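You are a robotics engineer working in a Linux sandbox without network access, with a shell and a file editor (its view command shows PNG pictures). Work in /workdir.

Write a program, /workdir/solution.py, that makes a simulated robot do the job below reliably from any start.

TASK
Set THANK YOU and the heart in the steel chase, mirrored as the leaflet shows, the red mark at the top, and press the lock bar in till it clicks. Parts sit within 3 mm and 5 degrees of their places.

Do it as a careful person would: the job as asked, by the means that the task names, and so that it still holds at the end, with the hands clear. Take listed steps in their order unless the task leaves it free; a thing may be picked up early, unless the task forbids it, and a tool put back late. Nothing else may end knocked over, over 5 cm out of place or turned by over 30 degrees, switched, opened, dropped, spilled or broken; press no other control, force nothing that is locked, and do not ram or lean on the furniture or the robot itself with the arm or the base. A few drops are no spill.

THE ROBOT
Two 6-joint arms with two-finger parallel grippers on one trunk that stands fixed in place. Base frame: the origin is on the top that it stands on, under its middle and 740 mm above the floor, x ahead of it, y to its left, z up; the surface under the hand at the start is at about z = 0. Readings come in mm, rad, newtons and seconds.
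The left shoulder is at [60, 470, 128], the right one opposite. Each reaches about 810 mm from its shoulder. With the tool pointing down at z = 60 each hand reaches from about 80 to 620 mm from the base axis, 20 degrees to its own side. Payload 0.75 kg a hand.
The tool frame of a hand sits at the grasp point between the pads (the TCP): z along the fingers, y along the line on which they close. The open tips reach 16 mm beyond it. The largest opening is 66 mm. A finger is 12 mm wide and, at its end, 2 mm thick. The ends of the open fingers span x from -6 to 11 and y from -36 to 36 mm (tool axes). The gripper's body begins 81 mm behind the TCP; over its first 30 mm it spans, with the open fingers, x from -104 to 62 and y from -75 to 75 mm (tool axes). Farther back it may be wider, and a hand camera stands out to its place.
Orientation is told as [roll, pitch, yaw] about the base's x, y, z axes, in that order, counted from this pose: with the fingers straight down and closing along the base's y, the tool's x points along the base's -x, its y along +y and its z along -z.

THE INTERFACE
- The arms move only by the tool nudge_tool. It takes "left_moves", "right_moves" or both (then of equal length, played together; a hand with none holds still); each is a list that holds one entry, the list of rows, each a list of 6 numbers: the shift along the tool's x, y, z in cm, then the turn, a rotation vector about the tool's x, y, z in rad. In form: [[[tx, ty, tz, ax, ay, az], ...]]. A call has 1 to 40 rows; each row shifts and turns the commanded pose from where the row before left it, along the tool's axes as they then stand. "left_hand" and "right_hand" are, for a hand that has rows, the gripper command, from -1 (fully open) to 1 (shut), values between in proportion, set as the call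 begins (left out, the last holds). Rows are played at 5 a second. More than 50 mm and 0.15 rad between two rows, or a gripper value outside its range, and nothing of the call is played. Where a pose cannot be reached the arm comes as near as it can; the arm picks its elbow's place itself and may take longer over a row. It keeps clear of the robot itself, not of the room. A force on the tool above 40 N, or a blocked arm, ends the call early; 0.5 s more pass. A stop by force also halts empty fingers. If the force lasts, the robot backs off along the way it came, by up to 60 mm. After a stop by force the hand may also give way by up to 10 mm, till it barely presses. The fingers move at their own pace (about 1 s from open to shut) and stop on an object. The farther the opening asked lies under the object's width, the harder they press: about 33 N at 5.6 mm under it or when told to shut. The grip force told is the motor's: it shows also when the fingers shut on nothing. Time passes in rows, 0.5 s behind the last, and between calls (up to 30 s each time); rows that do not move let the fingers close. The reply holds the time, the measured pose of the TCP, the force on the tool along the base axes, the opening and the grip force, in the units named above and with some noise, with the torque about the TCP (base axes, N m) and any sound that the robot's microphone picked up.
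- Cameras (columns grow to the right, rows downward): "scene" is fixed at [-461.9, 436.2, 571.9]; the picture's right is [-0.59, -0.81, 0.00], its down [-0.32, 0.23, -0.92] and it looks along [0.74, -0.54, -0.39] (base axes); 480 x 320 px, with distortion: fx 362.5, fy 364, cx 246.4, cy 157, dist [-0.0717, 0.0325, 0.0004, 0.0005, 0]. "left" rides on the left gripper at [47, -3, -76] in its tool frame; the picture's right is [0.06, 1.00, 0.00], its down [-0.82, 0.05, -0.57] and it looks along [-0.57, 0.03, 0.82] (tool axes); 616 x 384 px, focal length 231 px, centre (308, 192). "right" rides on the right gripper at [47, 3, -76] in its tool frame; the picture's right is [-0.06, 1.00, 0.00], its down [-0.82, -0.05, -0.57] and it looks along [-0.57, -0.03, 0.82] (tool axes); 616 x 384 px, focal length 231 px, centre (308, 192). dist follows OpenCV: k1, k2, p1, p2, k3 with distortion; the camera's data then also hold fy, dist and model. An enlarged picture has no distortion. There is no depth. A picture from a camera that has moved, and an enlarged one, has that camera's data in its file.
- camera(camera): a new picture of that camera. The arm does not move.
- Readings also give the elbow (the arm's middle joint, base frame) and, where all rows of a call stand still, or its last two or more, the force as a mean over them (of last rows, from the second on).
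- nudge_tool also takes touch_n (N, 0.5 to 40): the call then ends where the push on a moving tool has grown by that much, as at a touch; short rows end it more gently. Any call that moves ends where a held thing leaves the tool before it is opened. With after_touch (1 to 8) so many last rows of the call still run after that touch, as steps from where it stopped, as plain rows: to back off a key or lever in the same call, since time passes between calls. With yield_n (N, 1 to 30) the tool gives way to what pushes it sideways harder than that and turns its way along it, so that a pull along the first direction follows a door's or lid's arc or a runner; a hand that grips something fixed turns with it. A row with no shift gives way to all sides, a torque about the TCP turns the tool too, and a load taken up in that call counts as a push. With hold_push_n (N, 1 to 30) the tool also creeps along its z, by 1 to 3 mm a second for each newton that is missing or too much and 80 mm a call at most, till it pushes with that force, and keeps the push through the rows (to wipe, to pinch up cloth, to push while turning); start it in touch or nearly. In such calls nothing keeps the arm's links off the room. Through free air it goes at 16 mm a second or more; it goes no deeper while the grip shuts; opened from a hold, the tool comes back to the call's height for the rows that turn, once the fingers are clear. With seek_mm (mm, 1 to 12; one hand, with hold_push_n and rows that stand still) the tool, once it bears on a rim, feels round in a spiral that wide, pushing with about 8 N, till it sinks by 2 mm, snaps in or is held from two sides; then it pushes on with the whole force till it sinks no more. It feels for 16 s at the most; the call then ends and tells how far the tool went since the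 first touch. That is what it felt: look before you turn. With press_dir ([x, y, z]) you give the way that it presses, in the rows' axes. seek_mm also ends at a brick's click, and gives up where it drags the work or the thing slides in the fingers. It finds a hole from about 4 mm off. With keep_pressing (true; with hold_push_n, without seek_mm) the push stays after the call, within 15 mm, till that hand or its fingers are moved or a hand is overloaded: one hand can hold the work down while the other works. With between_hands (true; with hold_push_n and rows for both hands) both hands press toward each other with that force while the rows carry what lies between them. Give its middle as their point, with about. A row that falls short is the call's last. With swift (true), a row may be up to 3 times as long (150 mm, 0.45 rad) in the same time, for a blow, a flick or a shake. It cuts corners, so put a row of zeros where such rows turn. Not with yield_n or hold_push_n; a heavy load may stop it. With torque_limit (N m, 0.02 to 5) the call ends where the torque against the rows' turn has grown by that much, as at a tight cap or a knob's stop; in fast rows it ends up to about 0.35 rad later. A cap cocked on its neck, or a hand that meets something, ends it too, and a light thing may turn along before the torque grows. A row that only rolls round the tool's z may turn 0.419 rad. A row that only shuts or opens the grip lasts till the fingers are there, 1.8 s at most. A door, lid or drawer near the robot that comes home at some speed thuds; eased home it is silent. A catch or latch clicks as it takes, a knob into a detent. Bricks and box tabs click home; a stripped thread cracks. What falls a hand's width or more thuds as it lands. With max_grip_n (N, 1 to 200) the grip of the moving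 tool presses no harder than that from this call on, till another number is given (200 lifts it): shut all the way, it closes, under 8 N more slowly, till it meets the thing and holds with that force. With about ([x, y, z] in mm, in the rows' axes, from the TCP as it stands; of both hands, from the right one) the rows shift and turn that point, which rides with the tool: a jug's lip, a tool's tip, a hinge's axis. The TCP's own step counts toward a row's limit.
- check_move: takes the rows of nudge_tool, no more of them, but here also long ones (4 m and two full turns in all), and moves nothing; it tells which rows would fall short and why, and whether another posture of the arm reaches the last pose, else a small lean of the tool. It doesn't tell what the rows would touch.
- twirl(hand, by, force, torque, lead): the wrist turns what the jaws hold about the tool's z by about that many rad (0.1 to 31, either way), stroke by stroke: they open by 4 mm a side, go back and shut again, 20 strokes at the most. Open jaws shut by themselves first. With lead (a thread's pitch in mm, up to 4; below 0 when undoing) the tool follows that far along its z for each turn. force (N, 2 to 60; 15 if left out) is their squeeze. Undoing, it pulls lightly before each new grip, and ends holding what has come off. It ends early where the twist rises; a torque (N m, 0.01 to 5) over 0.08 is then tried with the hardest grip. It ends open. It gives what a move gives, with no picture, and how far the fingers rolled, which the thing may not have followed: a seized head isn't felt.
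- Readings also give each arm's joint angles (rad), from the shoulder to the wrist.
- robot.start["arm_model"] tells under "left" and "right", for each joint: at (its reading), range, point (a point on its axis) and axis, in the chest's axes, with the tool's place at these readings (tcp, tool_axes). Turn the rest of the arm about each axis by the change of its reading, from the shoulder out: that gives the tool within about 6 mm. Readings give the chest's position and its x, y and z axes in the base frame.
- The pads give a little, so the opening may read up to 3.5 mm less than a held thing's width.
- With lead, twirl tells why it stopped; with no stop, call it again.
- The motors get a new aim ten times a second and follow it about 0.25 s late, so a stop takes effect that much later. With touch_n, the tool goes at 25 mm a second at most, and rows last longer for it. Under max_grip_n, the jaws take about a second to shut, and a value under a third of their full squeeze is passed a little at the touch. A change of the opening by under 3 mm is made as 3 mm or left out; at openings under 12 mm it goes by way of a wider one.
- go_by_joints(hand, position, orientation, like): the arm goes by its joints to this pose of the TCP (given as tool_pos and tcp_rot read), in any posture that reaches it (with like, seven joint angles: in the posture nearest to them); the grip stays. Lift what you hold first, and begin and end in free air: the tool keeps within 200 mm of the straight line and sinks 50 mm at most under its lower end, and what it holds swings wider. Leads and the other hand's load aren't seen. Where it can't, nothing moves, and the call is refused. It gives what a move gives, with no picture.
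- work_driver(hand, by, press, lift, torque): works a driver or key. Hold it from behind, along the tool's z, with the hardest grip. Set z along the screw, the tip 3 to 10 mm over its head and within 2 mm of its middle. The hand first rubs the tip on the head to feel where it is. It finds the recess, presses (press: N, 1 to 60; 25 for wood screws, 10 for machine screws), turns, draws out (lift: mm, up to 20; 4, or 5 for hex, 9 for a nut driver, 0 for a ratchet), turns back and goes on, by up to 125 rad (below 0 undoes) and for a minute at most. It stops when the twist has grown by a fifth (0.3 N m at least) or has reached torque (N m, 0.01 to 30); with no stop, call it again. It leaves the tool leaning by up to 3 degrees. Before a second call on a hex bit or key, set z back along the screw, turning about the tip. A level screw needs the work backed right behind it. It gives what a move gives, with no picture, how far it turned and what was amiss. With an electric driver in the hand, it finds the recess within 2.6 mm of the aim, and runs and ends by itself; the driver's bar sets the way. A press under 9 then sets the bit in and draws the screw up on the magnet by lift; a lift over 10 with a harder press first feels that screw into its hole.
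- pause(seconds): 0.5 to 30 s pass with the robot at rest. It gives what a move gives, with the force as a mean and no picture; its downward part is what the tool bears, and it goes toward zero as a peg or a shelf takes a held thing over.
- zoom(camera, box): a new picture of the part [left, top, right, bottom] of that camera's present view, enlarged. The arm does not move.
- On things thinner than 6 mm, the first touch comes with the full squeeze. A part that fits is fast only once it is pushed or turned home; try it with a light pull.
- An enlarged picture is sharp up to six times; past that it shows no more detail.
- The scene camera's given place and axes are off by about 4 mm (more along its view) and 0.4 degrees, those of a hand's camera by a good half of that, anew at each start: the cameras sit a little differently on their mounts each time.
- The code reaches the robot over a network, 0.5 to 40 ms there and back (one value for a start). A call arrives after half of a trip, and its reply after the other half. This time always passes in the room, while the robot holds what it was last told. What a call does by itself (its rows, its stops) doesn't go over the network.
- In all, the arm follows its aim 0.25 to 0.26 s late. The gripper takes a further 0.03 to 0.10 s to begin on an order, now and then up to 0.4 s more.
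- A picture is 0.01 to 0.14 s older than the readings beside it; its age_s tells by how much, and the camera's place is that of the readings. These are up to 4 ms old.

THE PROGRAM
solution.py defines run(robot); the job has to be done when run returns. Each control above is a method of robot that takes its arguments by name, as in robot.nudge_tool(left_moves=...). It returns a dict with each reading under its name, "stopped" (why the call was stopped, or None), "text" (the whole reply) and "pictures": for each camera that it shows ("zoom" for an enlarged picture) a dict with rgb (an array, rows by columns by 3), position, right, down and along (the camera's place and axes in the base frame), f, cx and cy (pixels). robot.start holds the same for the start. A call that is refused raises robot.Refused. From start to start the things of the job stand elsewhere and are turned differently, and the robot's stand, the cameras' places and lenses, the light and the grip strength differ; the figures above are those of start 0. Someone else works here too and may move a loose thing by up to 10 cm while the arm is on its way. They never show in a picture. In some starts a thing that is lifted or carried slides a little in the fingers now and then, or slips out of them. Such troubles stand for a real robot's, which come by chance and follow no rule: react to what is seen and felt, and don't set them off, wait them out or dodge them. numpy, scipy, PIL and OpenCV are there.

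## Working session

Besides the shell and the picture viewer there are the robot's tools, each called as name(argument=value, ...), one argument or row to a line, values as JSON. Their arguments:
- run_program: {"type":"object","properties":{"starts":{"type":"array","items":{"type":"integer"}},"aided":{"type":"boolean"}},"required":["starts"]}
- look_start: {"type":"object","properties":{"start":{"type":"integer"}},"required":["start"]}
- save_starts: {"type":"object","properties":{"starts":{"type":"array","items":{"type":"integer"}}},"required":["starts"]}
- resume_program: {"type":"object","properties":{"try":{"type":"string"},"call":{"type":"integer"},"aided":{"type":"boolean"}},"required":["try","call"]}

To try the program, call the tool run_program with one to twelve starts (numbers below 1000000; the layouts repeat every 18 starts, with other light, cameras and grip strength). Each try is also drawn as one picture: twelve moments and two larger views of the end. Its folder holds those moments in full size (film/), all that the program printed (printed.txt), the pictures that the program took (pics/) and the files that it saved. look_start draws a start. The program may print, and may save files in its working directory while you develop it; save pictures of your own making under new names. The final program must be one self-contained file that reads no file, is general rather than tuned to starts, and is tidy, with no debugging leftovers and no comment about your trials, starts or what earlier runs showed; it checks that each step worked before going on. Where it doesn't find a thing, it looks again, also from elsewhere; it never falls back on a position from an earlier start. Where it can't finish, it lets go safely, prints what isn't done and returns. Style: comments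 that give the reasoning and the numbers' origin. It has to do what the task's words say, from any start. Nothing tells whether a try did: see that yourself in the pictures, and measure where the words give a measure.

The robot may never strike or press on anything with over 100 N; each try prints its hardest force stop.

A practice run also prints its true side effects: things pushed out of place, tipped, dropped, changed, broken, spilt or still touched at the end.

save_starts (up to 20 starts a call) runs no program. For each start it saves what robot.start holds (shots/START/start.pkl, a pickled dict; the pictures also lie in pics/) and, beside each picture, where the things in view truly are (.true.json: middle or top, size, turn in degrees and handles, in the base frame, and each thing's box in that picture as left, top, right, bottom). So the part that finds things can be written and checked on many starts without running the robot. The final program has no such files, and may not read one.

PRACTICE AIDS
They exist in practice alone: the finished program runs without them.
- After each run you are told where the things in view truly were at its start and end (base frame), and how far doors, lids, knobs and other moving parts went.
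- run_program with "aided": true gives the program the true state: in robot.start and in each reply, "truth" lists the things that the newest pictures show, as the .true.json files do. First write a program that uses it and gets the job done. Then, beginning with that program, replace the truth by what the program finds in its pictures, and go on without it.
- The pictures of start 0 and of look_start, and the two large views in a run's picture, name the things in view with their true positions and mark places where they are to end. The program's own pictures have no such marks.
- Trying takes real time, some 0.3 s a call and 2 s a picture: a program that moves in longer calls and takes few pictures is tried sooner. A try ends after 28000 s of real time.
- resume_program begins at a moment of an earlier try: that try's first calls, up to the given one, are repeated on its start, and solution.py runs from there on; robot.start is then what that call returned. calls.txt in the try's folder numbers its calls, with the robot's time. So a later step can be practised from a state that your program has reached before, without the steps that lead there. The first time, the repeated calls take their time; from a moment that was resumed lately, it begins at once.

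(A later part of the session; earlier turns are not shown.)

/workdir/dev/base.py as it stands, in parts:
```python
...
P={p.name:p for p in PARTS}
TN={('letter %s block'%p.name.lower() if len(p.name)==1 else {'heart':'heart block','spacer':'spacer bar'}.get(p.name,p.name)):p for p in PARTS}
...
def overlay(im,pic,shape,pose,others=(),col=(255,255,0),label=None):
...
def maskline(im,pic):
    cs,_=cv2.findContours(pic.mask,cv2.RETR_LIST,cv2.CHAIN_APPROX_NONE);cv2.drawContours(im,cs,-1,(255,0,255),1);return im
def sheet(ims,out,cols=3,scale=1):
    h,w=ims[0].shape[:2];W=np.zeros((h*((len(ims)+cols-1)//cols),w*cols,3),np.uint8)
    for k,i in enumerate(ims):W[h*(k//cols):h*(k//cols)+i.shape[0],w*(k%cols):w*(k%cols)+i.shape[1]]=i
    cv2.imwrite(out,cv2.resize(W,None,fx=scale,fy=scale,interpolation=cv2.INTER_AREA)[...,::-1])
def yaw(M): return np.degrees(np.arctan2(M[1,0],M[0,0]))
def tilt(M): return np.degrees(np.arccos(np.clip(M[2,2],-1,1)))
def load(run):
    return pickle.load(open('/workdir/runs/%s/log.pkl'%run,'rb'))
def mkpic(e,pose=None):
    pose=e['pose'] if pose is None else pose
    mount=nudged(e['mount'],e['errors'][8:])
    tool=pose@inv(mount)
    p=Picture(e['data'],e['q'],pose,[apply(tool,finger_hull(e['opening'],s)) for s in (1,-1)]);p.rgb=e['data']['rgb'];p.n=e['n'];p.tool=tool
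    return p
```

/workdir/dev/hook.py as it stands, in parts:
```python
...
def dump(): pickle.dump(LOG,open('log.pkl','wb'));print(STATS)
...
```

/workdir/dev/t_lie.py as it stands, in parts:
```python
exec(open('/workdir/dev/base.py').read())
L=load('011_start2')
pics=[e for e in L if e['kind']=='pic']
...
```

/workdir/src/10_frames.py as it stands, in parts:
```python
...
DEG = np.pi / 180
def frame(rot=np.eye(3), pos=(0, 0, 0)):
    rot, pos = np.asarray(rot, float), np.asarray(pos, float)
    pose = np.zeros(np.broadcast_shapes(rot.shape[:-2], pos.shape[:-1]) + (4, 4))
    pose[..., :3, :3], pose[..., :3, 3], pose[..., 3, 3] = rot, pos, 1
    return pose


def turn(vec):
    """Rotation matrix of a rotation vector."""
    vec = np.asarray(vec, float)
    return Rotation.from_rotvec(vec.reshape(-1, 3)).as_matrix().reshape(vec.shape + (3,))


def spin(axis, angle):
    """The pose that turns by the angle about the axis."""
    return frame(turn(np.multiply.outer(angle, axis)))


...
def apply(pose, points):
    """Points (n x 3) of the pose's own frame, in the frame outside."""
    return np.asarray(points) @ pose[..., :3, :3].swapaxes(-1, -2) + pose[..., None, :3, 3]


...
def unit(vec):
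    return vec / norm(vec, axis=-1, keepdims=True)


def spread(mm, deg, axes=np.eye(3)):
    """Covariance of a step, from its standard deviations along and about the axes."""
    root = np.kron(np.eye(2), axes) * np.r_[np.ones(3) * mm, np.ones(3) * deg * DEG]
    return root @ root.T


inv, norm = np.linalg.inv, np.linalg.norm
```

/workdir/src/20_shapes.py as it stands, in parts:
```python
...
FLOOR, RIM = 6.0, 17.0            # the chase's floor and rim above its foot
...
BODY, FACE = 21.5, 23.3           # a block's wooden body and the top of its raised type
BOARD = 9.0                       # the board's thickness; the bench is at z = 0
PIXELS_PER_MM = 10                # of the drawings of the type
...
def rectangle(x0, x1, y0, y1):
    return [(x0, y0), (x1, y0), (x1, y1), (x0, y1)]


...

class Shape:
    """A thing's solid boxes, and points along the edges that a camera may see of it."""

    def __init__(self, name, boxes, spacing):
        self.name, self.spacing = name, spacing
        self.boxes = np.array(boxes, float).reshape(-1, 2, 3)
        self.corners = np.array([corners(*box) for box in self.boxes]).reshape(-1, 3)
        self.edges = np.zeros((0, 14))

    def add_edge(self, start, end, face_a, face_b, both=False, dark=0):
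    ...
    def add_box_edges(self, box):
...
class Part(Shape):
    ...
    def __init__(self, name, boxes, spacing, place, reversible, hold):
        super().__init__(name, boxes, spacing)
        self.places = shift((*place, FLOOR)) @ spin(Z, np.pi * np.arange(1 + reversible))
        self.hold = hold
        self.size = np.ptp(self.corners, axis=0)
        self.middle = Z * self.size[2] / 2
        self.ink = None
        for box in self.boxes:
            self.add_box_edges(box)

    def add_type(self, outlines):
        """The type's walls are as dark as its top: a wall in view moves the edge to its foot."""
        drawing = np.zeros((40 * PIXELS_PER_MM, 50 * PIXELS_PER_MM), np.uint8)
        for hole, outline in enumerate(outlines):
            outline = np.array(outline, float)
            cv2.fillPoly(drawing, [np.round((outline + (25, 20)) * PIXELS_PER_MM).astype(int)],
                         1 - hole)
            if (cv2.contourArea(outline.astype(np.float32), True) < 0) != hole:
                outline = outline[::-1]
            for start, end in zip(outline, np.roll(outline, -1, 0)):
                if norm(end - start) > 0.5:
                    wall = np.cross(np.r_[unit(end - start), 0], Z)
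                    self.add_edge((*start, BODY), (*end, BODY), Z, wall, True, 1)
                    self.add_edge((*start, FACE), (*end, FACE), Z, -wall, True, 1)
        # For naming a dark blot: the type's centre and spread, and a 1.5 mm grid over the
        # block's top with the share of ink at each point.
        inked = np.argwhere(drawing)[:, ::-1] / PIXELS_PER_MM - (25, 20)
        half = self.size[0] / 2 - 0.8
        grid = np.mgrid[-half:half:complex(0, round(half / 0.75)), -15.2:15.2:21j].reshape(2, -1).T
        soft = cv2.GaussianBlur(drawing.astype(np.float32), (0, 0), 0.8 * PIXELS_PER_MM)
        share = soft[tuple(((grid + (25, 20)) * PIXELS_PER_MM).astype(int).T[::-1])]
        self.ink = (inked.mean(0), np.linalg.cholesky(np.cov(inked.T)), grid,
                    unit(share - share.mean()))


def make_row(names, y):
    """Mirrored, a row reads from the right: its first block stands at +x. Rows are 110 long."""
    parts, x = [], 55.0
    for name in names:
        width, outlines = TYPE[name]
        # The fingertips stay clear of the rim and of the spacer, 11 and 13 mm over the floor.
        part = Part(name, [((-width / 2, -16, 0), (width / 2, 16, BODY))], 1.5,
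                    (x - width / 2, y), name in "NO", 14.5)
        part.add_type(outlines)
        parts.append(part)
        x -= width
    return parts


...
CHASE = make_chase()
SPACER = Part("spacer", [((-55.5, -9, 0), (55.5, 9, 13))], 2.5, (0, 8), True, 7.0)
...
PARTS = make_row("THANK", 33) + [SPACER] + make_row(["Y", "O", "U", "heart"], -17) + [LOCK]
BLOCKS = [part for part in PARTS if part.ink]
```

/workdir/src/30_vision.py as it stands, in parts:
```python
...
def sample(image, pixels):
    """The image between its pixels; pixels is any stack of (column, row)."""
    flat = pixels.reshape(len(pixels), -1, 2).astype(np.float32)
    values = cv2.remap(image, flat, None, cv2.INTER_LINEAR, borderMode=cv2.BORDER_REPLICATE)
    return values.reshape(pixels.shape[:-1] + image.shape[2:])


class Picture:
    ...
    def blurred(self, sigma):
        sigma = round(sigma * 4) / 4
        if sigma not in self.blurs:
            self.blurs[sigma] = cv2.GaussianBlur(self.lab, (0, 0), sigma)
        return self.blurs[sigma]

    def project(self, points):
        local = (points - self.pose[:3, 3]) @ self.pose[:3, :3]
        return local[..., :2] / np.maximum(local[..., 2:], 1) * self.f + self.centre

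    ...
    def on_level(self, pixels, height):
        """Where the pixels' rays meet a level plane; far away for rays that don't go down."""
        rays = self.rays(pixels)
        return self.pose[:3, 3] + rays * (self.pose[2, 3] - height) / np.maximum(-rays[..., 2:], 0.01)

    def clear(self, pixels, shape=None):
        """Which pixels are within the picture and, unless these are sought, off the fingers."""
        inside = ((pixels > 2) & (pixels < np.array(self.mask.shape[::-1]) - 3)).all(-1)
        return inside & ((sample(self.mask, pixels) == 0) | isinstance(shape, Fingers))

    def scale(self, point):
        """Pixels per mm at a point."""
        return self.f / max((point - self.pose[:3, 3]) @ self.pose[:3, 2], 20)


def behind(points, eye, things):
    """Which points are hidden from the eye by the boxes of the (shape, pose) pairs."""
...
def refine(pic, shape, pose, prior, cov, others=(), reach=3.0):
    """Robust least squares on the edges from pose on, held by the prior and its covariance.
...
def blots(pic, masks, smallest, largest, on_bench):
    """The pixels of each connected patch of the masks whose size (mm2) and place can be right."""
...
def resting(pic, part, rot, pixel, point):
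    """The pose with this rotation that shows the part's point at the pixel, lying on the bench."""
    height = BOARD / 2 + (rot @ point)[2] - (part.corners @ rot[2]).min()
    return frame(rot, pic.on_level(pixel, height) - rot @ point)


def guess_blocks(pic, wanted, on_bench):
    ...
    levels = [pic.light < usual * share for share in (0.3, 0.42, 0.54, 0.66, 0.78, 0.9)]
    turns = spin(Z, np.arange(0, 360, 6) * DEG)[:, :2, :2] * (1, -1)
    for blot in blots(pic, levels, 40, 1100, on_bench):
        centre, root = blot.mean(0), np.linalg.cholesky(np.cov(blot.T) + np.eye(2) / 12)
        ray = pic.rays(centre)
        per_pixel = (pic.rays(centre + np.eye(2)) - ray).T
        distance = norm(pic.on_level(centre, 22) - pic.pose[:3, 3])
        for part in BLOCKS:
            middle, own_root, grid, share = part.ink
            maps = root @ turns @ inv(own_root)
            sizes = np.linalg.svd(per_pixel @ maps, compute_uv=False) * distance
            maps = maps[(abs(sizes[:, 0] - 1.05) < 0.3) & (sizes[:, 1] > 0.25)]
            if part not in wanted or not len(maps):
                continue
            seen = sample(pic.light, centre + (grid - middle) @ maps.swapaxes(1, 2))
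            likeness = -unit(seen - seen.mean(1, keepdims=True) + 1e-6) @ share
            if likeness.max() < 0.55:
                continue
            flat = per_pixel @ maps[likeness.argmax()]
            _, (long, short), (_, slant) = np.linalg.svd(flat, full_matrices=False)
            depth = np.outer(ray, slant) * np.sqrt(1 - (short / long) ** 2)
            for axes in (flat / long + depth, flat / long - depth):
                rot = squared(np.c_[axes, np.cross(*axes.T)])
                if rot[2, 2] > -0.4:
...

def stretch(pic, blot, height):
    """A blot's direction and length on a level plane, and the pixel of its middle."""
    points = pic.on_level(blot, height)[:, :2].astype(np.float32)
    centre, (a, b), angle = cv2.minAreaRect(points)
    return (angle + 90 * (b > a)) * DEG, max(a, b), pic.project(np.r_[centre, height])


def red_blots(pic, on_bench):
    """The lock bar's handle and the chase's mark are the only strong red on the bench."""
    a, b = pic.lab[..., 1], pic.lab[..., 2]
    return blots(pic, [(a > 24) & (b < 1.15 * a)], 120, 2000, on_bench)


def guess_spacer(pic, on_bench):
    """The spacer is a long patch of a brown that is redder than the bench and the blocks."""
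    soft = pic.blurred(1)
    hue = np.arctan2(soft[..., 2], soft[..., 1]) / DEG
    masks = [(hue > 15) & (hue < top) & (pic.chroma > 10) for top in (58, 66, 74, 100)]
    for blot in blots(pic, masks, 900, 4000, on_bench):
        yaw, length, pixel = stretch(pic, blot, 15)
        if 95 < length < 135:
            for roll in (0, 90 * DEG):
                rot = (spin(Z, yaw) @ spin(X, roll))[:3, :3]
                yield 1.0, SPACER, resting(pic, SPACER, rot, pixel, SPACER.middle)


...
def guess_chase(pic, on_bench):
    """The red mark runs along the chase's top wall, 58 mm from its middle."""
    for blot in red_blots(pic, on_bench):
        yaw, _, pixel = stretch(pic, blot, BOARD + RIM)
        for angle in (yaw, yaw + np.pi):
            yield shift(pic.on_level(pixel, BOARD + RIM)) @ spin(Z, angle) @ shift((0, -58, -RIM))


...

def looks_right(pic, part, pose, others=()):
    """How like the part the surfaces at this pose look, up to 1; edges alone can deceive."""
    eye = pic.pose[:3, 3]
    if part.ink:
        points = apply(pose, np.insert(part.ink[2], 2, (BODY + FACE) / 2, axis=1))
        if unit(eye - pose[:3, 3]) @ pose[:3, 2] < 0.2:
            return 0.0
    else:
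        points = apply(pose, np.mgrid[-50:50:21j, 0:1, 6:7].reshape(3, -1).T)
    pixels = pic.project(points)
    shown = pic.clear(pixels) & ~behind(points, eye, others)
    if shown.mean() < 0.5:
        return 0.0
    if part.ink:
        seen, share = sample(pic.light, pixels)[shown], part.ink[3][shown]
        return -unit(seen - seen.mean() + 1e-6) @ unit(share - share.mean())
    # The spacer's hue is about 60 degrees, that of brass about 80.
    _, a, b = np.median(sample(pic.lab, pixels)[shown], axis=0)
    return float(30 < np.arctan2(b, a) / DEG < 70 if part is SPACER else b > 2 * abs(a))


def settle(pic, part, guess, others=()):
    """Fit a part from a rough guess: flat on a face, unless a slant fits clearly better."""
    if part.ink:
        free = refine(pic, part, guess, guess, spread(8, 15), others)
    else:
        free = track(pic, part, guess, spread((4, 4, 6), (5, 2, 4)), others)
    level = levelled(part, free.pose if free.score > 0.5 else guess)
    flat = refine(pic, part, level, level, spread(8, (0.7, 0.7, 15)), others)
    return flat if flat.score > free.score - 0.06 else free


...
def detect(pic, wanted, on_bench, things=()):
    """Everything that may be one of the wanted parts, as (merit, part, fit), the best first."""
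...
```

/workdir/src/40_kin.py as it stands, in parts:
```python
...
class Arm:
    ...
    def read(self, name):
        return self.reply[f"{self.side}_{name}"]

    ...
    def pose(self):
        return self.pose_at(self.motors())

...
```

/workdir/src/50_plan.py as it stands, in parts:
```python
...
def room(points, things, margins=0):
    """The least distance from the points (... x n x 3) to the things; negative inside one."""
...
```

View /workdir/pics/lie.png

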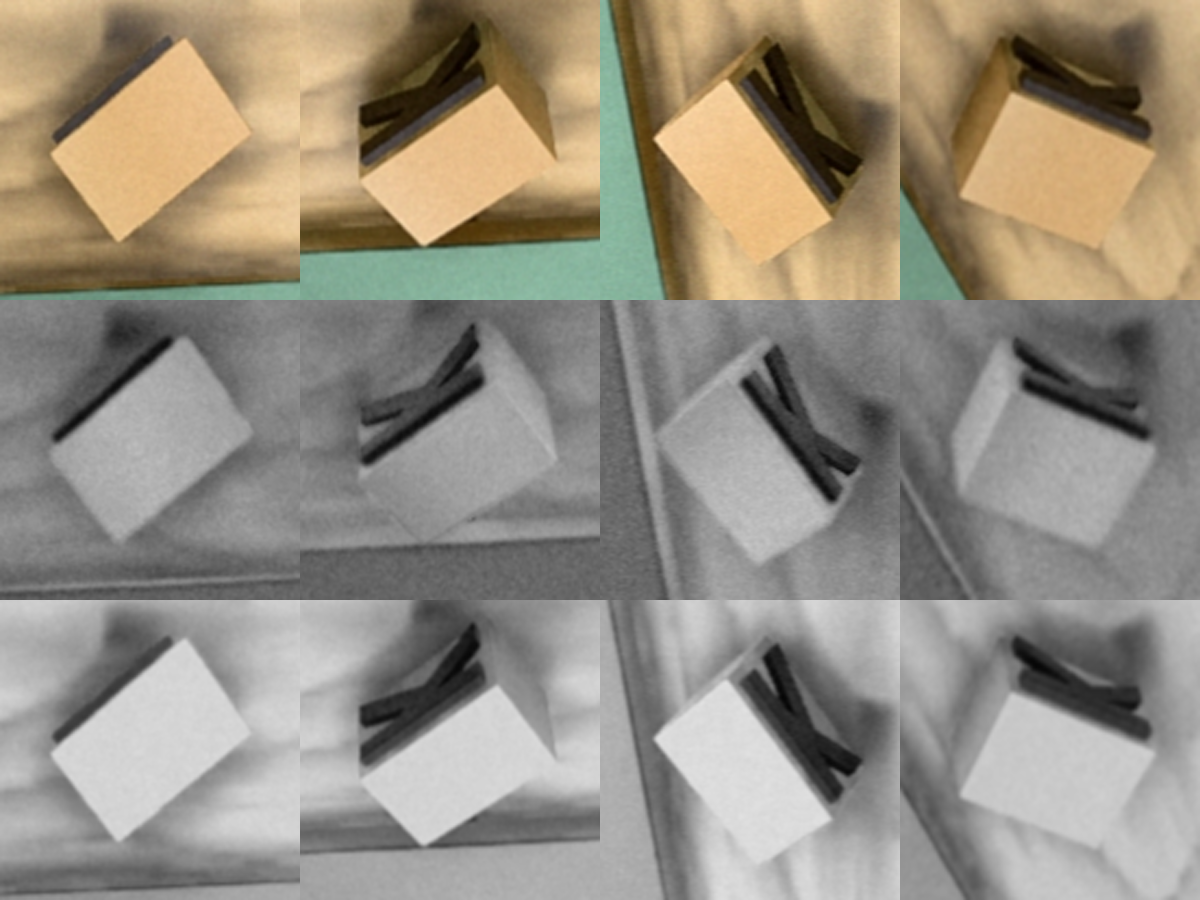

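View /workdir/start0/pics/000_left.png

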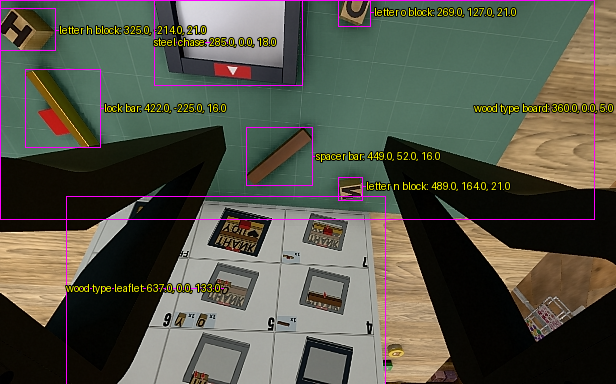

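```bash
cd /workdir; cp -r src src_bak1; python3 - <<'E'
import re
p='src/20_shapes.py';s=open(p).read()
old=s[s.index("        # For naming a dark blot"):s.index("def make_row")]
new='''        # For naming a dark blot: the type's centre and spread, and a 1.5 mm grid over the
        # block's top.
        inked = np.argwhere(drawing)[:, ::-1] / PIXELS_PER_MM - (25, 20)
        half = self.size[0] / 2 - 0.8
        grid = np.mgrid[-half:half:complex(0, round(half / 0.75)), -15.2:15.2:21j].reshape(2, -1).T
        self.ink = Ink(inked.mean(0), np.linalg.cholesky(np.cov(inked.T)), grid,
                       cv2.GaussianBlur(drawing.astype(np.float32), (0, 0), 0.5 * PIXELS_PER_MM))

    def ink_at(self, points):
        """The share of ink at these points (x, y) of the block's top."""
        return sample(self.ink.drawing, (points + (25, 20)) * PIXELS_PER_MM)


'''
s=s.replace(old,new)
s=s.replace('''class Shape:
''','''Ink = namedtuple("Ink", "centre root grid drawing")


class Shape:
''',1)
open(p,'w').write(s)
p='src/30_vision.py';s=open(p).read()
old=s[s.index("def looks_right"):s.index("def settle")]
new='''def likeness_of(seen, ink):
    """The correlation (along the last axis) of darkness in the picture with the share of ink."""
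    seen, ink = (unit(v - v.mean(-1, keepdims=True) + 1e-6) for v in (seen, ink))
    return -(seen * ink).sum(-1)


def faces(pic, pose):
    """Whether a block at this pose shows its type to the camera, slanting 70 degrees at most."""
    return unit(pic.pose[:3, 3] - pose[:3, 3] - BODY * pose[:3, 2]) @ pose[:3, 2] > 0.34


def looks_right(pic, part, pose, others=()):
    """How like the part the surfaces at this pose look, up to 1; edges alone can deceive."""
    if part.ink:
        points = apply(pose, np.insert(part.ink.grid, 2, BODY, axis=1))
    else:
        points = apply(pose, np.mgrid[-50:50:21j, 0:1, 6:7].reshape(3, -1).T)
    pixels = pic.project(points)
    shown = pic.clear(pixels) & ~behind(points, pic.pose[:3, 3], others)
    if shown.mean() < 0.5 or (part.ink and not faces(pic, pose)):
        return 0.0
    if part.ink:
        # A ray is dark if it meets the type at any height; the lens blurs by about a pixel.
        rays = pic.rays(pixels[shown, None] + np.mgrid[-1:1:2j, -1:1:2j].reshape(2, -1).T) @ pose[:3, :3]
        eye = apply(inv(pose), [pic.pose[:3, 3]])[0]
        ink = np.max([part.ink_at(eye[:2] + rays[..., :2] * (height - eye[2]) / rays[..., 2:])
                      for height in np.linspace(BODY, FACE, 3)], axis=0)
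        return likeness_of(sample(pic.light, pixels[shown]), ink.mean(1))
    # The spacer's hue is about 60 degrees, that of brass about 80.
    _, a, b = np.median(sample(pic.lab, pixels)[shown], axis=0)
    return float(30 < np.arctan2(b, a) / DEG < 70 if part is SPACER else b > 2 * abs(a))


'''
s=s.replace(old,new)
s=s.replace("middle, own_root, grid, share = part.ink","middle, own_root, grid, _ = part.ink")
s=s.replace("likeness = -unit(seen - seen.mean(1, keepdims=True) + 1e-6) @ share","likeness = likeness_of(seen, part.ink_at(grid))")
open(p,'w').write(s)
E
cat > dev/t_lie2.py <<'E'
exec(open('/workdir/dev/base.py').read())
K=pickle.load(open('dev/lieK.pkl','rb'))
tgt=np.array([150,-236,11.]);ims=[]
for e in K:
    p=mkpic(e)
    t=time.time();D=detect(p,BLOCKS,on_bench);t=time.time()-t
    print(e['n'],'%.1fs'%t,' | '.join('%s %.2f %.2f %.2f t%d'%(part.name,m,f.score,looks_right(p,part,f.pose),tilt(f.pose)) for m,part,f in D if norm(apply(f.pose,[part.middle])[0]-tgt)<15 and f.score>0.5))
E
python3 dev/t_lie2.py; cat dev/t_like.py
```

```text
8 0.8s 
22 0.4s 
54 0.6s 
64 0.4s 
74 0.4s 
84 0.4s 
100 0.3s 
106 0.3s 
108 0.5s K 0.64 0.85 0.89 t89
110 0.4s 
112 0.3s 
114 0.4s K 0.75 0.89 0.91 t89
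116 0.1s 
118 0.5s 
129 0.3s 
153 0.5s K 0.00 0.76 0.00 t90
163 0.5s K 0.64 0.80 0.90 t90
205 0.8s 
207 0.6s 
217 0.5s 
225 0.4s 
227 0.5s 
240 0.5s 
248 0.7s 
252 0.3s 
260 0.3s 
270 0.3s 
315 0.5s K 0.65 0.75 0.91 t90
325 0.5s K 0.68 0.82 0.91 t90 | K 0.68 0.82 0.91 t90
335 0.6s K 0.00 0.57 0.00 t89
349 0.5s 
371 0.5s 
373 0.5s 
383 0.3s 
391 0.3s 
393 0.4s 
406 0.5s 
418 0.4s 
426 0.4s 
437 0.5s 
exec(open('/workdir/dev/base.py').read())
def likeness(pic, part, pose):
    eye=pic.pose[:3,3]
    if part.ink:
        _, _, grid, share = part.ink
        points = apply(pose, np.insert(grid,2,22.6,axis=1))
        pixels = pic.project(points)
        shown = pic.clear(pixels)
        facing = unit(eye - pose[:3,3]) @ pose[:3,2]
        if facing < 0.2 or shown.mean() < 0.5: return 0
        seen = sample(pic.light, pixels)[shown]
        return -unit(seen - seen.mean()) @ unit(share[shown] - share[shown].mean())
    pts=apply(pose,np.mgrid[-50:50:21j,0:1,6:7].reshape(3,-1).T);px=pic.project(pts);px=px[pic.clear(px)]
    lab=np.median(sample(pic.lab,px),0)
    return np.degrees(np.arctan2(lab[2],lab[1])),lab
R=[]
for run in sys.argv[1:]:
    L=[e for e in load(run) if e['kind']=='pic'];truth=L[-1]['truth']
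    ch=[e for e in load(run) if e['kind']=='fit' and e['name']=='chase'][-1]['pose']
    for e in L[-15:]:
        p=mkpic(e);f=detect(p,PARTS,on_bench,[(CHASE,ch)])
        for part,fit in f.items():
            if fit.score<0.5: continue
            t=[v for k,v in truth.items() if TN.get(k) is part]
            c=apply(fit.pose,[part.middle])[0]
            d=norm(c-t[0]['centre']) if t else 999
            ok=d<25
            l=likeness(p,part,fit.pose)
            if part.ink: R.append((ok,round(float(l),2),round(float(fit.score),2),part.name,int(tilt(fit.pose)-t[0]['tilt']) if ok else 0,run[9:],e['n']))
            else: print(run,e['n'],part.name,ok,'%.2f'%fit.score,l)
print([r[1:] for r in sorted(R) if r[0]])
print([r[1:] for r in sorted(R) if not r[0]][-25:])
```

```bash
cd /workdir; cat > dev/t_lie3.py <<'E'
exec(open('/workdir/dev/base.py').read())
ims=[];keep=[]
for run,tgt in (('008_start2',(150,-236,11.)),('008_start3',(154,220,10.)),('008_start9',(156,215,10.)),('011_start2',(150,-236,11.))):
    tgt=np.array(tgt);k=0
    for e in load(run):
        if e['kind']!='pic': continue
        p=mkpic(e);px=p.project(tgt[None])[0];loc=(tgt-p.pose[:3,3])@p.pose[:3,:3]
        d=unit(tgt-p.pose[:3,3])
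        if loc[2]>0 and 20<px[0]<596 and 20<px[1]<364 and p.clear(px[None])[0] and -d[2]>0.8 and k<4:
            k+=1;s=p.scale(tgt);r=int(40*s);keep.append((run,tgt,e))
            soft=p.blurred(1)
            for im in (p.rgb,np.clip(soft[...,1]*10+50,0,255).astype(np.uint8),np.clip(p.light*2,0,255).astype(np.uint8)):
                if im.ndim==2: im=np.dstack([im]*3)
                ims.append(cv2.resize(cv2.getRectSubPix(im,(2*r,2*r),tuple(px)),(130,130),interpolation=cv2.INTER_CUBIC))
            cv2.putText(ims[-3],run[2:]+' %d'%e['n'],(2,12),0,0.4,(255,0,0),1)
sheet(ims,'pics/lie.png',9)
pickle.dump(keep,open('dev/lie_top.pkl','wb'))
E
python3 dev/t_lie3.py
```

```text
(no output)
```

View /workdir/pics/lie.png

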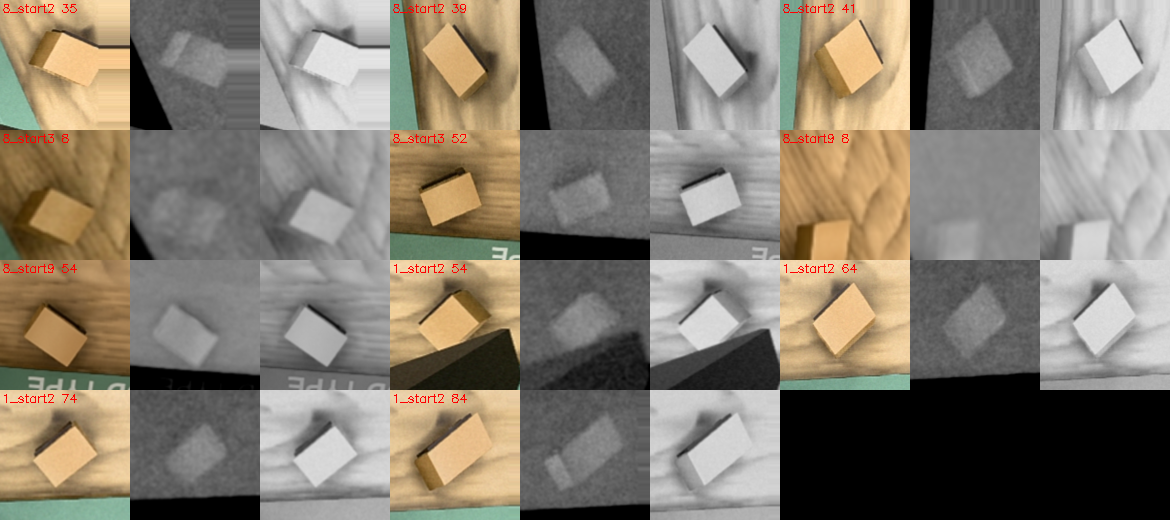

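```bash
cd /workdir; grep -v -e Traceback -e '^  File' -e '^    ' -e AttributeError runs/011_start4/printed.txt | cut -c1-260 | awk 'NR>8' | uniq | tail -42 | head -50
```

```text
#106 notice ['A']
#113 pick ('A', 'tip [-0.1  0.5 13.7] lean 7.7 cl [0.0, 1.0, -0.0]') 30.8 last fit 0.93 [ 0.5  0.  -0.1  0.1  0.1  0.2]
#115 held 0.80/250 tip [-0.1  0.  13. ] lean 7.5 cl [0.0, 1.0, -0.01] moved [ 0.5  0.   0.7  0.2 -0.2  0.1] 
#120 release A miss [-2.4  1.4  1.2  0.4  0.2  0.4] F [0.1, 2.1, 11.8]
#124 check T 0.90 [ 1.4  0.9 -0.1] | H 0.85 [1. 1. 0.] | A 1.02 [0.  0.7 0.6]
#124 plan N 0.7 right final tip [ 0.   0.  15.8] lean 15.0 cl [0.0, 1.0, 0.0]
#126 notice ['N']
#135 pick ('N', 'tip [ 0.7 -1.2 18.8] lean 15.2 cl [-0.0, 1.0, -0.0]') 30.8 last fit 0.82 [-0.  -0.   0.4  0.5  0.1 -0.1]
#137 held 0.84/267 tip [-2.6  0.1 18.4] lean 15.6 cl [0.0, 1.0, -0.01] moved [ 1.2  3.1  0.5 -0.4  0.2  0.1] 
#141 release N miss [-2.   3.8  3.8  0.5 -0.1  0.4] F [0.2, 2.4, 3.1]
#145 check T 0.83 [ 1.1  1.  -0.1] | H 0.98 [ 0.8  1.  -0.1] | A 0.90 [ 0.8  1.1 -0.1] | N 0.96 [ 0.4  1.  -0.1]
#145 plan K 0.7 right final tip [ 0.   0.  15.8] lean 15.0 cl [0.0, 1.0, 0.0]
#147 notice ['K']
#155 pick ('K', 'tip [-0.6 -0.7 15. ] lean 15.2 cl [-0.0, 1.0, -0.0]') 30.8 last fit 0.99 [ 1.  -0.6  0.  -1.1 -2.7 -0.4]
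#157 held 0.85/244 tip [-0.5  0.1 15.6] lean 12.1 cl [0.0, 1.0, -0.01] moved [-0.6  1.  -0.6  3.2 -0.7  0.4] 
#163 release K miss [-1.9  1.6  2.4  0.   0.1  0.3] F [-1.1, 0.7, 1.0]
#167 check T 0.86 [ 1.3  1.  -0.3] | H 0.90 [ 0.9  1.  -0.4] | A 0.89 [0.7 1.  0.7] | N 0.91 [0.9 1.1 0.2] | K 0.95 [ 0.3  1.  -0.4]
#167 plan spacer 0.6 left final tip [0.  0.  7.7] lean 7.5 cl [0.0, 1.0, 0.0]
#170 notice ['spacer']
#177 pick ('spacer', 'tip [0.4 1.  6.2] lean 7.4 cl [-0.01, 1.0, -0.0]') 16.8 last fit 1.00 [ 0.   0.3 -0.1  0.  -0.1  0.1]
#179 held 1.00/177 tip [ 0.1 -0.2  6.7] lean 7.4 cl [0.0, 1.0, 0.01] moved [ 1.2 -0.3 -0.5  0.   0.4  0.5] 
 #179 cal left chase True 0.67/372 innov [ 0.3  0.  -0.   0.  -0.  -0. ] chase [287.9  -2.    8.5] y-90.4 t0.0
#184 release spacer miss [-0.9  0.6  0.8 -0.1 -0.   0.2] F [5.0, -9.3, 1.2]
#188 check T 0.97 [ 1.1  0.9 -0.2] | H 0.84 [ 0.9  0.9 -0.1] | A 0.91 [0.6 0.9 0.7] | N 0.90 [0.8 0.9 0.1] | K 0.95 [ 0.3  0.7 -0.3] | spacer 1.20 [  0.4 -14.4  -0.9   0.   -1.1   0.2]
#195 check T 0.95 [ 1.1  0.9 -0.3] | H 0.92 [ 0.9  0.9 -0.3] | A 0.87 [0.7 0.9 0.9] | N 0.93 [0.9 1.  0.3] | K 0.91 [ 0.5  1.  -0.1] | spacer 1.04 [-0.5  1.2  1.4  0.  -0.3  0.1]
#195 plan Y 1.4 left final tip [ 0.   0.  15.8] lean 15.0 cl [-0.0, -1.0, -0.0]
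#198 notice ['Y']
#207 pick ('Y', 'tip [-1.1 -0.2 16. ] lean 14.8 cl [-0.0, -1.0, -0.0]') 30.8 last fit 0.98 [-0.2 -0.4  0.   0.2  0.9 -0.3]
#209 held 0.90/232 tip [-1.2  0.2 16.3] lean 14.6 cl [0.0, -1.0, 0.0] moved [-0.4 -0.1 -0.2 -0.2 -0.2 -0.2] 
#214 release Y miss [-1.5  0.1  1.5  0.3  0.1 -0.4] F [-0.3, -2.2, 3.2]
#218 check T 0.99 [ 1.1  0.9 -0.1] | H 0.80 [ 0.9  0.9 -0. ] | A 0.90 [0.7 1.  0.7] | N 0.96 [0.7 1.  0.2] | K 1.01 [ 0.3  1.  -0. ] | spacer 0.75 [-0.   1.  -0.3 -0.   0.2  0.1] | Y 1.10 [ 1.2  0.7 -0. ]
#218 plan O 0.1 left final tip [ 0.   0.  15.2] lean 7.5 cl [-0.0, -1.0, -0.0]
#221 notice ['O']
#228 pick ('O', 'tip [ 0.  -0.1 14.5] lean 7.4 cl [0.0, -1.0, 0.0]') 30.8 last fit 0.96 [ 0.5 -0.8  0.1  0.2 -0.4  0.2]
#231 held 0.97/270 tip [ 0.4  0.3 14.7] lean 7.1 cl [0.0, -1.0, 0.0] moved [ 0.4 -0.5 -0.1 -0.3 -0.1 -0.1] 
 #231 cal left chase True 0.58/351 innov [-0.3  0.3  0.1  0.  -0.1 -0.1] chase [287.6  -1.7   8.6] y-90.4 t0.0
#236 release O miss [-1.   1.   0.6  0.2  0.2  0.2] F [1.9, -3.3, 1.7]
#240 check T 1.00 [ 1.   0.8 -0.1] | H 0.82 [ 0.8  0.8 -0. ] | A 0.94 [0.5 0.8 0.6] | N 0.94 [0.7 0.8 0. ] | K 0.91 [0.3 0.8 0.2] | spacer 0.85 [-0.7  0.9  0.9  0.1 -0.1 -0.1] | Y 1.12 [ 0.9  0.7 -0.2] | O 1.04 [0.9 0.7 0.2]
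#240 plan U 0.4 right final tip [ 0.   0.  15.2] lean 7.5 cl [-0.0, -1.0, -0.0]
#240 pick None 65.6 last fit 0.89 [-0.1  0.1 -0.   0.  -0.  -0. ]
Not done: too many attempts. Not set: U, heart, lock bar; the lock bar has not clicked.
{'calls': 241, 'pics': 60}
```

```bash
cd /workdir; cat > dev/t_a.py <<'E'
exec(open('/workdir/dev/base.py').read())
ims=[]
for run in ('011_start1','011_start4'):
    L=load(run);pics={e['n']:e for e in L if e['kind']=='pic'}
    for f in L:
        if f['kind']=='fit' and f['name']=='chase' and f['score']<0.7:
            p=mkpic(pics[f['n']],f['cam']);sh={**P,'chase':CHASE}
            im=overlay(p.rgb.copy(),p,CHASE,f['pose'],[(sh[n],m) for n,m in f['others']]);maskline(im,p)
            cv2.putText(im,'%s %d %.2f'%(run,f['n'],f['score']),(5,375),0,0.6,(255,255,255),2);ims.append(im)
print(len(ims));sheet(ims[-6:],'pics/a.png',2)
E
python3 dev/t_a.py
```

```text
10
```

View /workdir/pics/a.png

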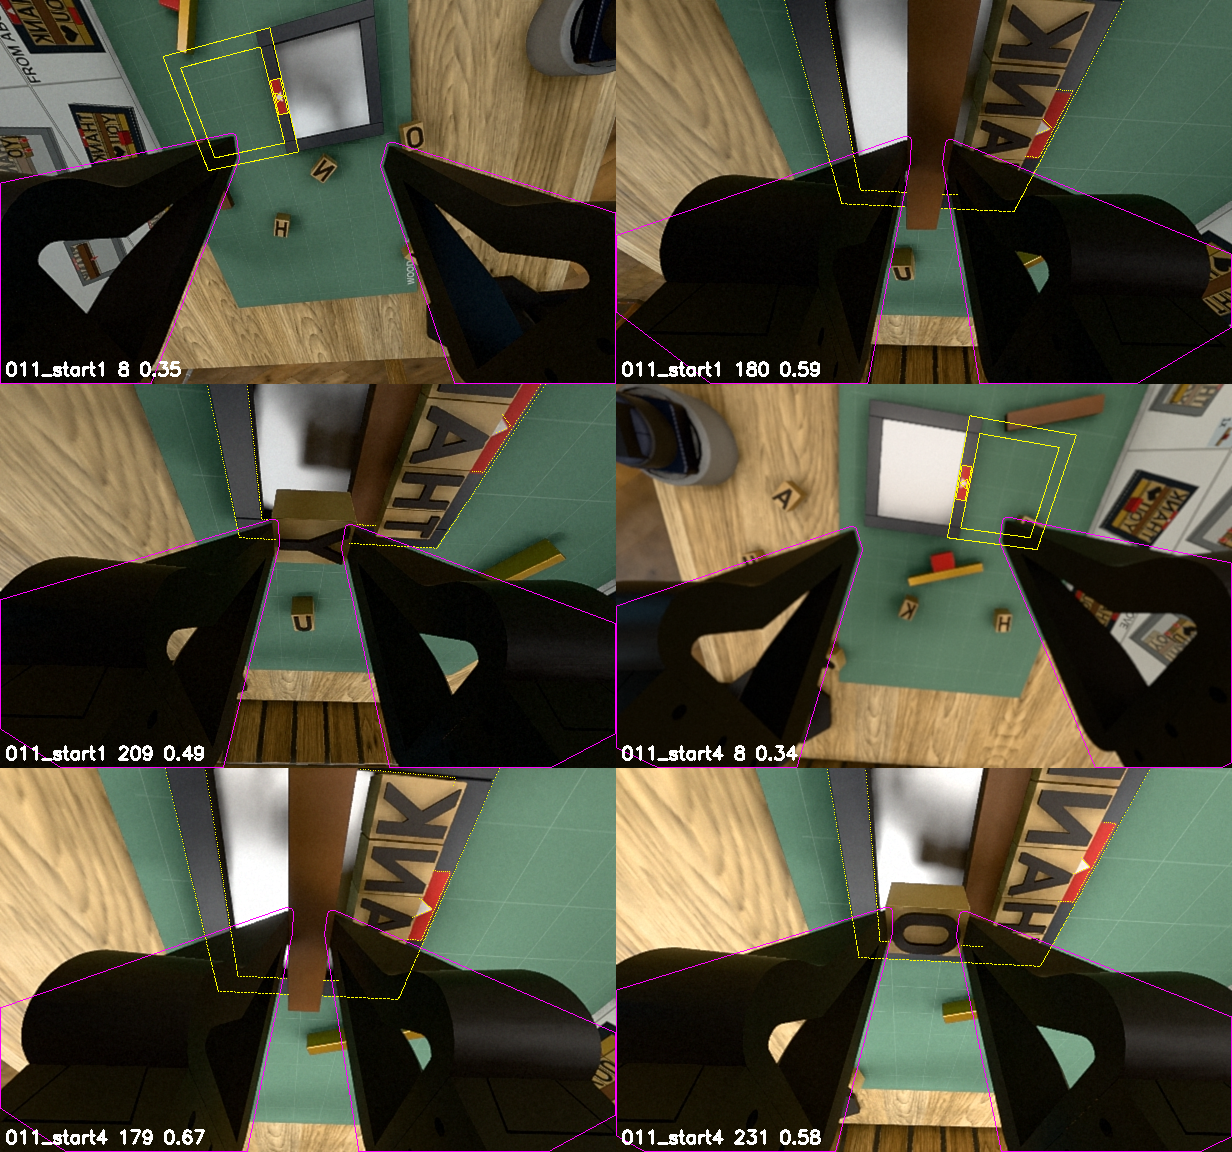

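```bash
cd /workdir; cat > dev/t_a.py <<'E'
exec(open('/workdir/dev/base.py').read())
L=load('011_start4');pics={e['n']:e for e in L if e['kind']=='pic'}
print(pics[47]['truth'].get('letter u block'), list(pics.values())[-1]['truth'].get('letter u block'))
p=mkpic(pics[47])
for m,part,f in detect(p,[P['U']],on_bench)[:3]: print(m,apply(f.pose,[part.middle]),yaw(f.pose),tilt(f.pose))
E
python3 dev/t_a.py; python3 - <<'E'
import json,glob
for s in range(18):
    th={}
    for f in glob.glob(f'/workdir/shots/{s}/pics/*.true.json'):
        d=json.load(open(f))
        L=d if isinstance(d,list) else d.get('things',d)
        for t in L: th[t['name']]=t
    print(s,' '.join('%s%s'%(n.replace('letter ','').replace(' block','')[:2],str([round(x) for x in t['centre'][:2]]).replace(' ','')) for n,t in th.items() if 'leaf' not in n and 'board' not in n))
E
```

```text
{'name': 'letter u block', 'centre': [60.0, -150.0, 12.0], 'size': [20.0, 32.0, 23.0], 'yaw': 17.0, 'tilt': 0, 'foot_top_z': [0.0, 23.0]} {'name': 'letter u block', 'centre': [60.0, -150.0, 12.0], 'size': [20.0, 32.0, 23.0], 'yaw': 17.0, 'tilt': 0, 'foot_top_z': [0.0, 23.0]}
1.0169827 [[  59.23 -152.6     6.9 ]] 16.353422479252576 0.13531203606532613
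0.6634568 [[  56.86 -157.     17.06]] 6.967682787142188 47.415723741524666
0 t[228,280] h[325,-214] a[320,-376] n[489,164] k[277,-178] y[218,104] o[269,127] he[118,35] sp[449,52] lo[422,-225] st[285,0]
1 h[389,187] a[228,-368] n[305,104] k[183,-139] y[185,277] o[184,82] u[266,-173] he[188,-224] sp[471,87] lo[427,-127] st[285,0]
2 t[291,369] h[451,-162] a[221,-293] n[318,266] k[150,-236] o[260,310] u[148,61] he[86,-64] sp[425,269] lo[316,-163] st[285,50]
3 t[154,220] h[493,-2] a[185,-332] n[455,55] k[137,142] y[284,232] o[191,88] u[103,14] sp[414,215] lo[495,-161] st[285,0]
4 t[190,260] h[448,-196] a[115,-48] n[442,-44] k[293,-192] y[187,313] o[216,190] he[168,-315] sp[433,90] lo[337,-116] st[285,0]
5 t[128,92] h[415,-57] a[268,-365] n[320,-108] k[197,-304] y[226,154] o[184,-12] u[105,-91] he[201,-211] sp[493,96] lo[482,-168] sq[300,-741] co[450,-760]
6 t[215,241] h[482,-155] a[192,-156] n[450,49] k[218,180] y[237,350] o[110,-7] u[282,-84] he[221,-257] sp[447,198] lo[427,-60] st[285,50]
7 t[314,322] h[467,-72] a[291,-247] n[349,116] k[128,-111] y[195,0] o[266,141] u[203,-294] he[249,-378] sp[458,43] lo[407,-134] st[285,0]
8 t[246,266] h[330,-211] a[263,-205] n[448,-192] k[110,-223] y[198,216] o[109,-24] u[229,-413] sp[458,53] lo[447,-98] st[285,-50]
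9 t[156,215] h[448,-23] a[219,-261] n[491,-148] k[203,-378] y[284,273] o[190,109] u[125,-292] he[174,-147] sp[393,96] lo[432,-237] st[285,-50]
10 t[294,238] h[462,14] a[259,-215] n[426,111] k[164,-45] y[319,297] o[270,176] u[322,-285] he[175,-153] sp[436,217] lo[445,-206] st[285,0]
11 t[196,279] h[448,-32] a[95,27] n[429,137] k[186,-43] y[143,180] o[285,168] u[195,-309] he[260,-235] sp[372,210] lo[478,-134] st[285,50]
12 t[269,186] h[425,148] a[159,102] n[411,-41] k[200,-188] y[135,223] o[171,298] u[316,-341] he[167,-20] sp[476,77] lo[429,-185] st[285,0]
13 t[196,168] h[451,-182] a[147,-64] n[435,-42] k[93,-124] y[281,168] o[115,65] u[161,-201] he[229,-338] sp[471,26] lo[322,-124] st[285,0]
14 t[127,-1] h[463,-211] a[234,-180] n[459,151] k[181,76] o[164,-63] he[283,-261] sp[376,89] lo[401,-134] st[285,-50]
15 t[123,-73] h[468,-33] a[264,-350] n[458,100] k[23,-223] y[249,240] o[274,138] u[290,-224] he[228,-157] sp[373,79] lo[440,-172] sq[300,-791] co[450,-810]
16 h[445,-193] a[173,-34] n[492,-7] k[190,76] y[186,163] o[295,298] u[187,-365] he[171,-113] sp[435,95] lo[430,-151] st[285,0]
17 t[302,277] h[396,-84] a[182,-15] n[400,79] k[233,-354] y[168,252] u[243,-130] he[232,-287] sp[350,165] lo[483,-202] st[285,0]
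```

```bash
cd /workdir; python3 - <<'E'
p='src/30_vision.py';s=open(p).read()
old=s[s.index("def stretch"):s.index("def red_blots")]
new='''def stretch(pic, blot, height):
    """A blot's direction, length and width on a level plane, and the pixel of its middle."""
    points = pic.on_level(blot, height)[:, :2].astype(np.float32)
    centre, (a, b), angle = cv2.minAreaRect(points)
    return (angle + 90 * (b > a)) * DEG, max(a, b), min(a, b), pic.project(np.r_[centre, height])


'''
s=s.replace(old,new)
s=s.replace("yaw, length, pixel = stretch(pic, blot, 15)","yaw, length, _, pixel = stretch(pic, blot, 15)")
s=s.replace("yaw, _, pixel = stretch(pic, blot, BOARD + RIM)","yaw, _, _, pixel = stretch(pic, blot, BOARD + RIM)")
s+='''

def plain_blocks(pic, wanted, on_bench, things):
    """What may be a wanted block that doesn't show its type, as (score, part, pose).

    Its top face is a rectangle that is lighter or redder than what lies round it.
    """
    masks = [image > level for image in (pic.light, pic.blurred(1.5)[..., 1])
             for level in np.linspace(*np.percentile(image[pic.mask == 0], (30, 99.8)), 16)]
    # Face down, on its side or on its end, each either way along the rectangle.
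    rests = spin(Z, np.array([[0], [90 * DEG]])) @ frame(turn([np.pi * X, 90 * DEG * Y, 90 * DEG * X]))
    tried = []
    for blot in blots(pic, masks, 330, 2000, on_bench):
        yaw, length, width, pixel = stretch(pic, blot, 25)
        place = pic.on_level(pixel, 25)
        if (length > 60 or width < 15 or len(blot) / pic.scale(place) ** 2 < 0.7 * length * width
                or room(place[None], things) < 5 or any(norm(place - old) < 2 for old in tried)):
            continue
        tried.append(place)
        for part in wanted:
            for rot in (spin(Z, yaw) @ rests)[..., :3, :3].reshape(-1, 3, 3):
                top = part.middle + rot[2] * (abs(rot[2]) @ part.size) / 2
                guess = resting(pic, part, rot, pixel, top)
                fit = refine(pic, part.body, guess, guess, spread(6, (2, 2, 10)), things)
                yield fit.score * min(fit.seen / 100, 1), part, fit.pose
'''
open(p,'w').write(s)
p='src/20_shapes.py';s=open(p).read()
s=s.replace('''        self.ink = None
        for box in self.boxes:
            self.add_box_edges(box)
''','''        self.ink = None
        self.body = Shape(name, boxes, spacing)         # the same without its type
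        for box in self.boxes:
            self.body.add_box_edges(box)
        self.edges = self.body.edges
''')
open(p,'w').write(s)
E
cat > dev/t_lie4.py <<'E'
exec(open('/workdir/dev/base.py').read())
for run,nm in (('008_start2','K'),('008_start3','T'),('008_start9','T'),('011_start2','K')):
    L=load(run);pics=[e for e in L if e['kind']=='pic'];truth=pics[-1]['truth']
    ch=[e for e in L if e['kind']=='fit' and e['name']=='chase'][-1]['pose']
    pics=[e for e in pics if 30<e['n']<86]
    known={}
    for e in pics:
        for m,part,f in detect(mkpic(e),[p for p in PARTS if p.name!=nm and p not in known],on_bench,[(CHASE,ch)]):
            if m>0.65: known.setdefault(part,f.pose)
    things=list(known.items())+[(CHASE,ch)]
    tgt=[v for k,v in truth.items() if TN.get(k) is P[nm]][0]['centre'];R=[];t=time.time()
    for e in pics:
        best={}
        for sc,part,pose in plain_blocks(mkpic(e),[P[nm]],on_bench,things):
            c=apply(pose,[part.middle])[0];k=tuple(np.round(c[:2]/40))
            if sc>best.get(k,(0,))[0]: best[k]=(round(float(sc),2),e['n'],c.round().tolist(),int(tilt(pose)),'OK' if norm(c-tgt)<15 else '')
        R+=best.values()
    print(run,len(known),len(pics),'%.1fs'%(time.time()-t));[print('  ',r) for r in sorted(R)[::-1][:8]]
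E
python3 dev/t_lie4.py
```

```text
008_start2 10 16 1.6s
   (0.99, 41, [148.0, -238.0, 9.0], 178, 'OK')
   (0.97, 39, [149.0, -237.0, 8.0], 89, 'OK')
   (0.94, 35, [146.0, -238.0, 8.0], 90, 'OK')
   (0.75, 41, [321.0, -162.0, 12.0], 89, '')
   (0.58, 47, [321.0, -161.0, 16.0], 89, '')
008_start3 10 16 1.8s
   (0.91, 52, [155.0, 217.0, 9.0], 88, 'OK')
   (0.72, 62, [303.0, 396.0, 12.0], 90, '')
   (0.6, 54, [366.0, 208.0, 19.0], 90, '')
   (0.52, 56, [558.0, 81.0, 14.0], 89, '')
   (0.44, 62, [382.0, 407.0, 18.0], 91, '')
   (0.39, 35, [197.0, -402.0, 16.0], 178, '')
   (0.33, 39, [103.0, -256.0, 15.0], 89, '')
   (0.29, 43, [553.0, -57.0, 15.0], 179, '')
008_start9 9 17 2.7s
   (0.8, 45, [438.0, -245.0, 13.0], 179, '')
   (0.77, 31, [196.0, -76.0, 20.0], 90, '')
   (0.73, 54, [161.0, 209.0, 12.0], 89, 'OK')
   (0.66, 56, [293.0, 347.0, 14.0], 178, '')
   (0.62, 39, [451.0, -447.0, 11.0], 89, '')
   (0.52, 37, [259.0, -444.0, 15.0], 179, '')
   (0.48, 39, [439.0, -250.0, 15.0], 179, '')
   (0.44, 58, [414.0, 118.0, 13.0], 91, '')
011_start2 10 24 3.0s
   (0.98, 54, [149.0, -236.0, 9.0], 90, 'OK')
   (0.92, 64, [148.0, -236.0, 7.0], 90, 'OK')
   (0.81, 84, [149.0, -236.0, 7.0], 90, 'OK')
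   (0.8, 74, [149.0, -236.0, 13.0], 179, 'OK')
   (0.71, 62, [321.0, -164.0, 14.0], 90, '')
   (0.67, 52, [555.0, -175.0, 15.0], 179, '')
   (0.64, 64, [321.0, -162.0, 14.0], 89, '')
   (0.61, 52, [323.0, -161.0, 14.0], 89, '')
```

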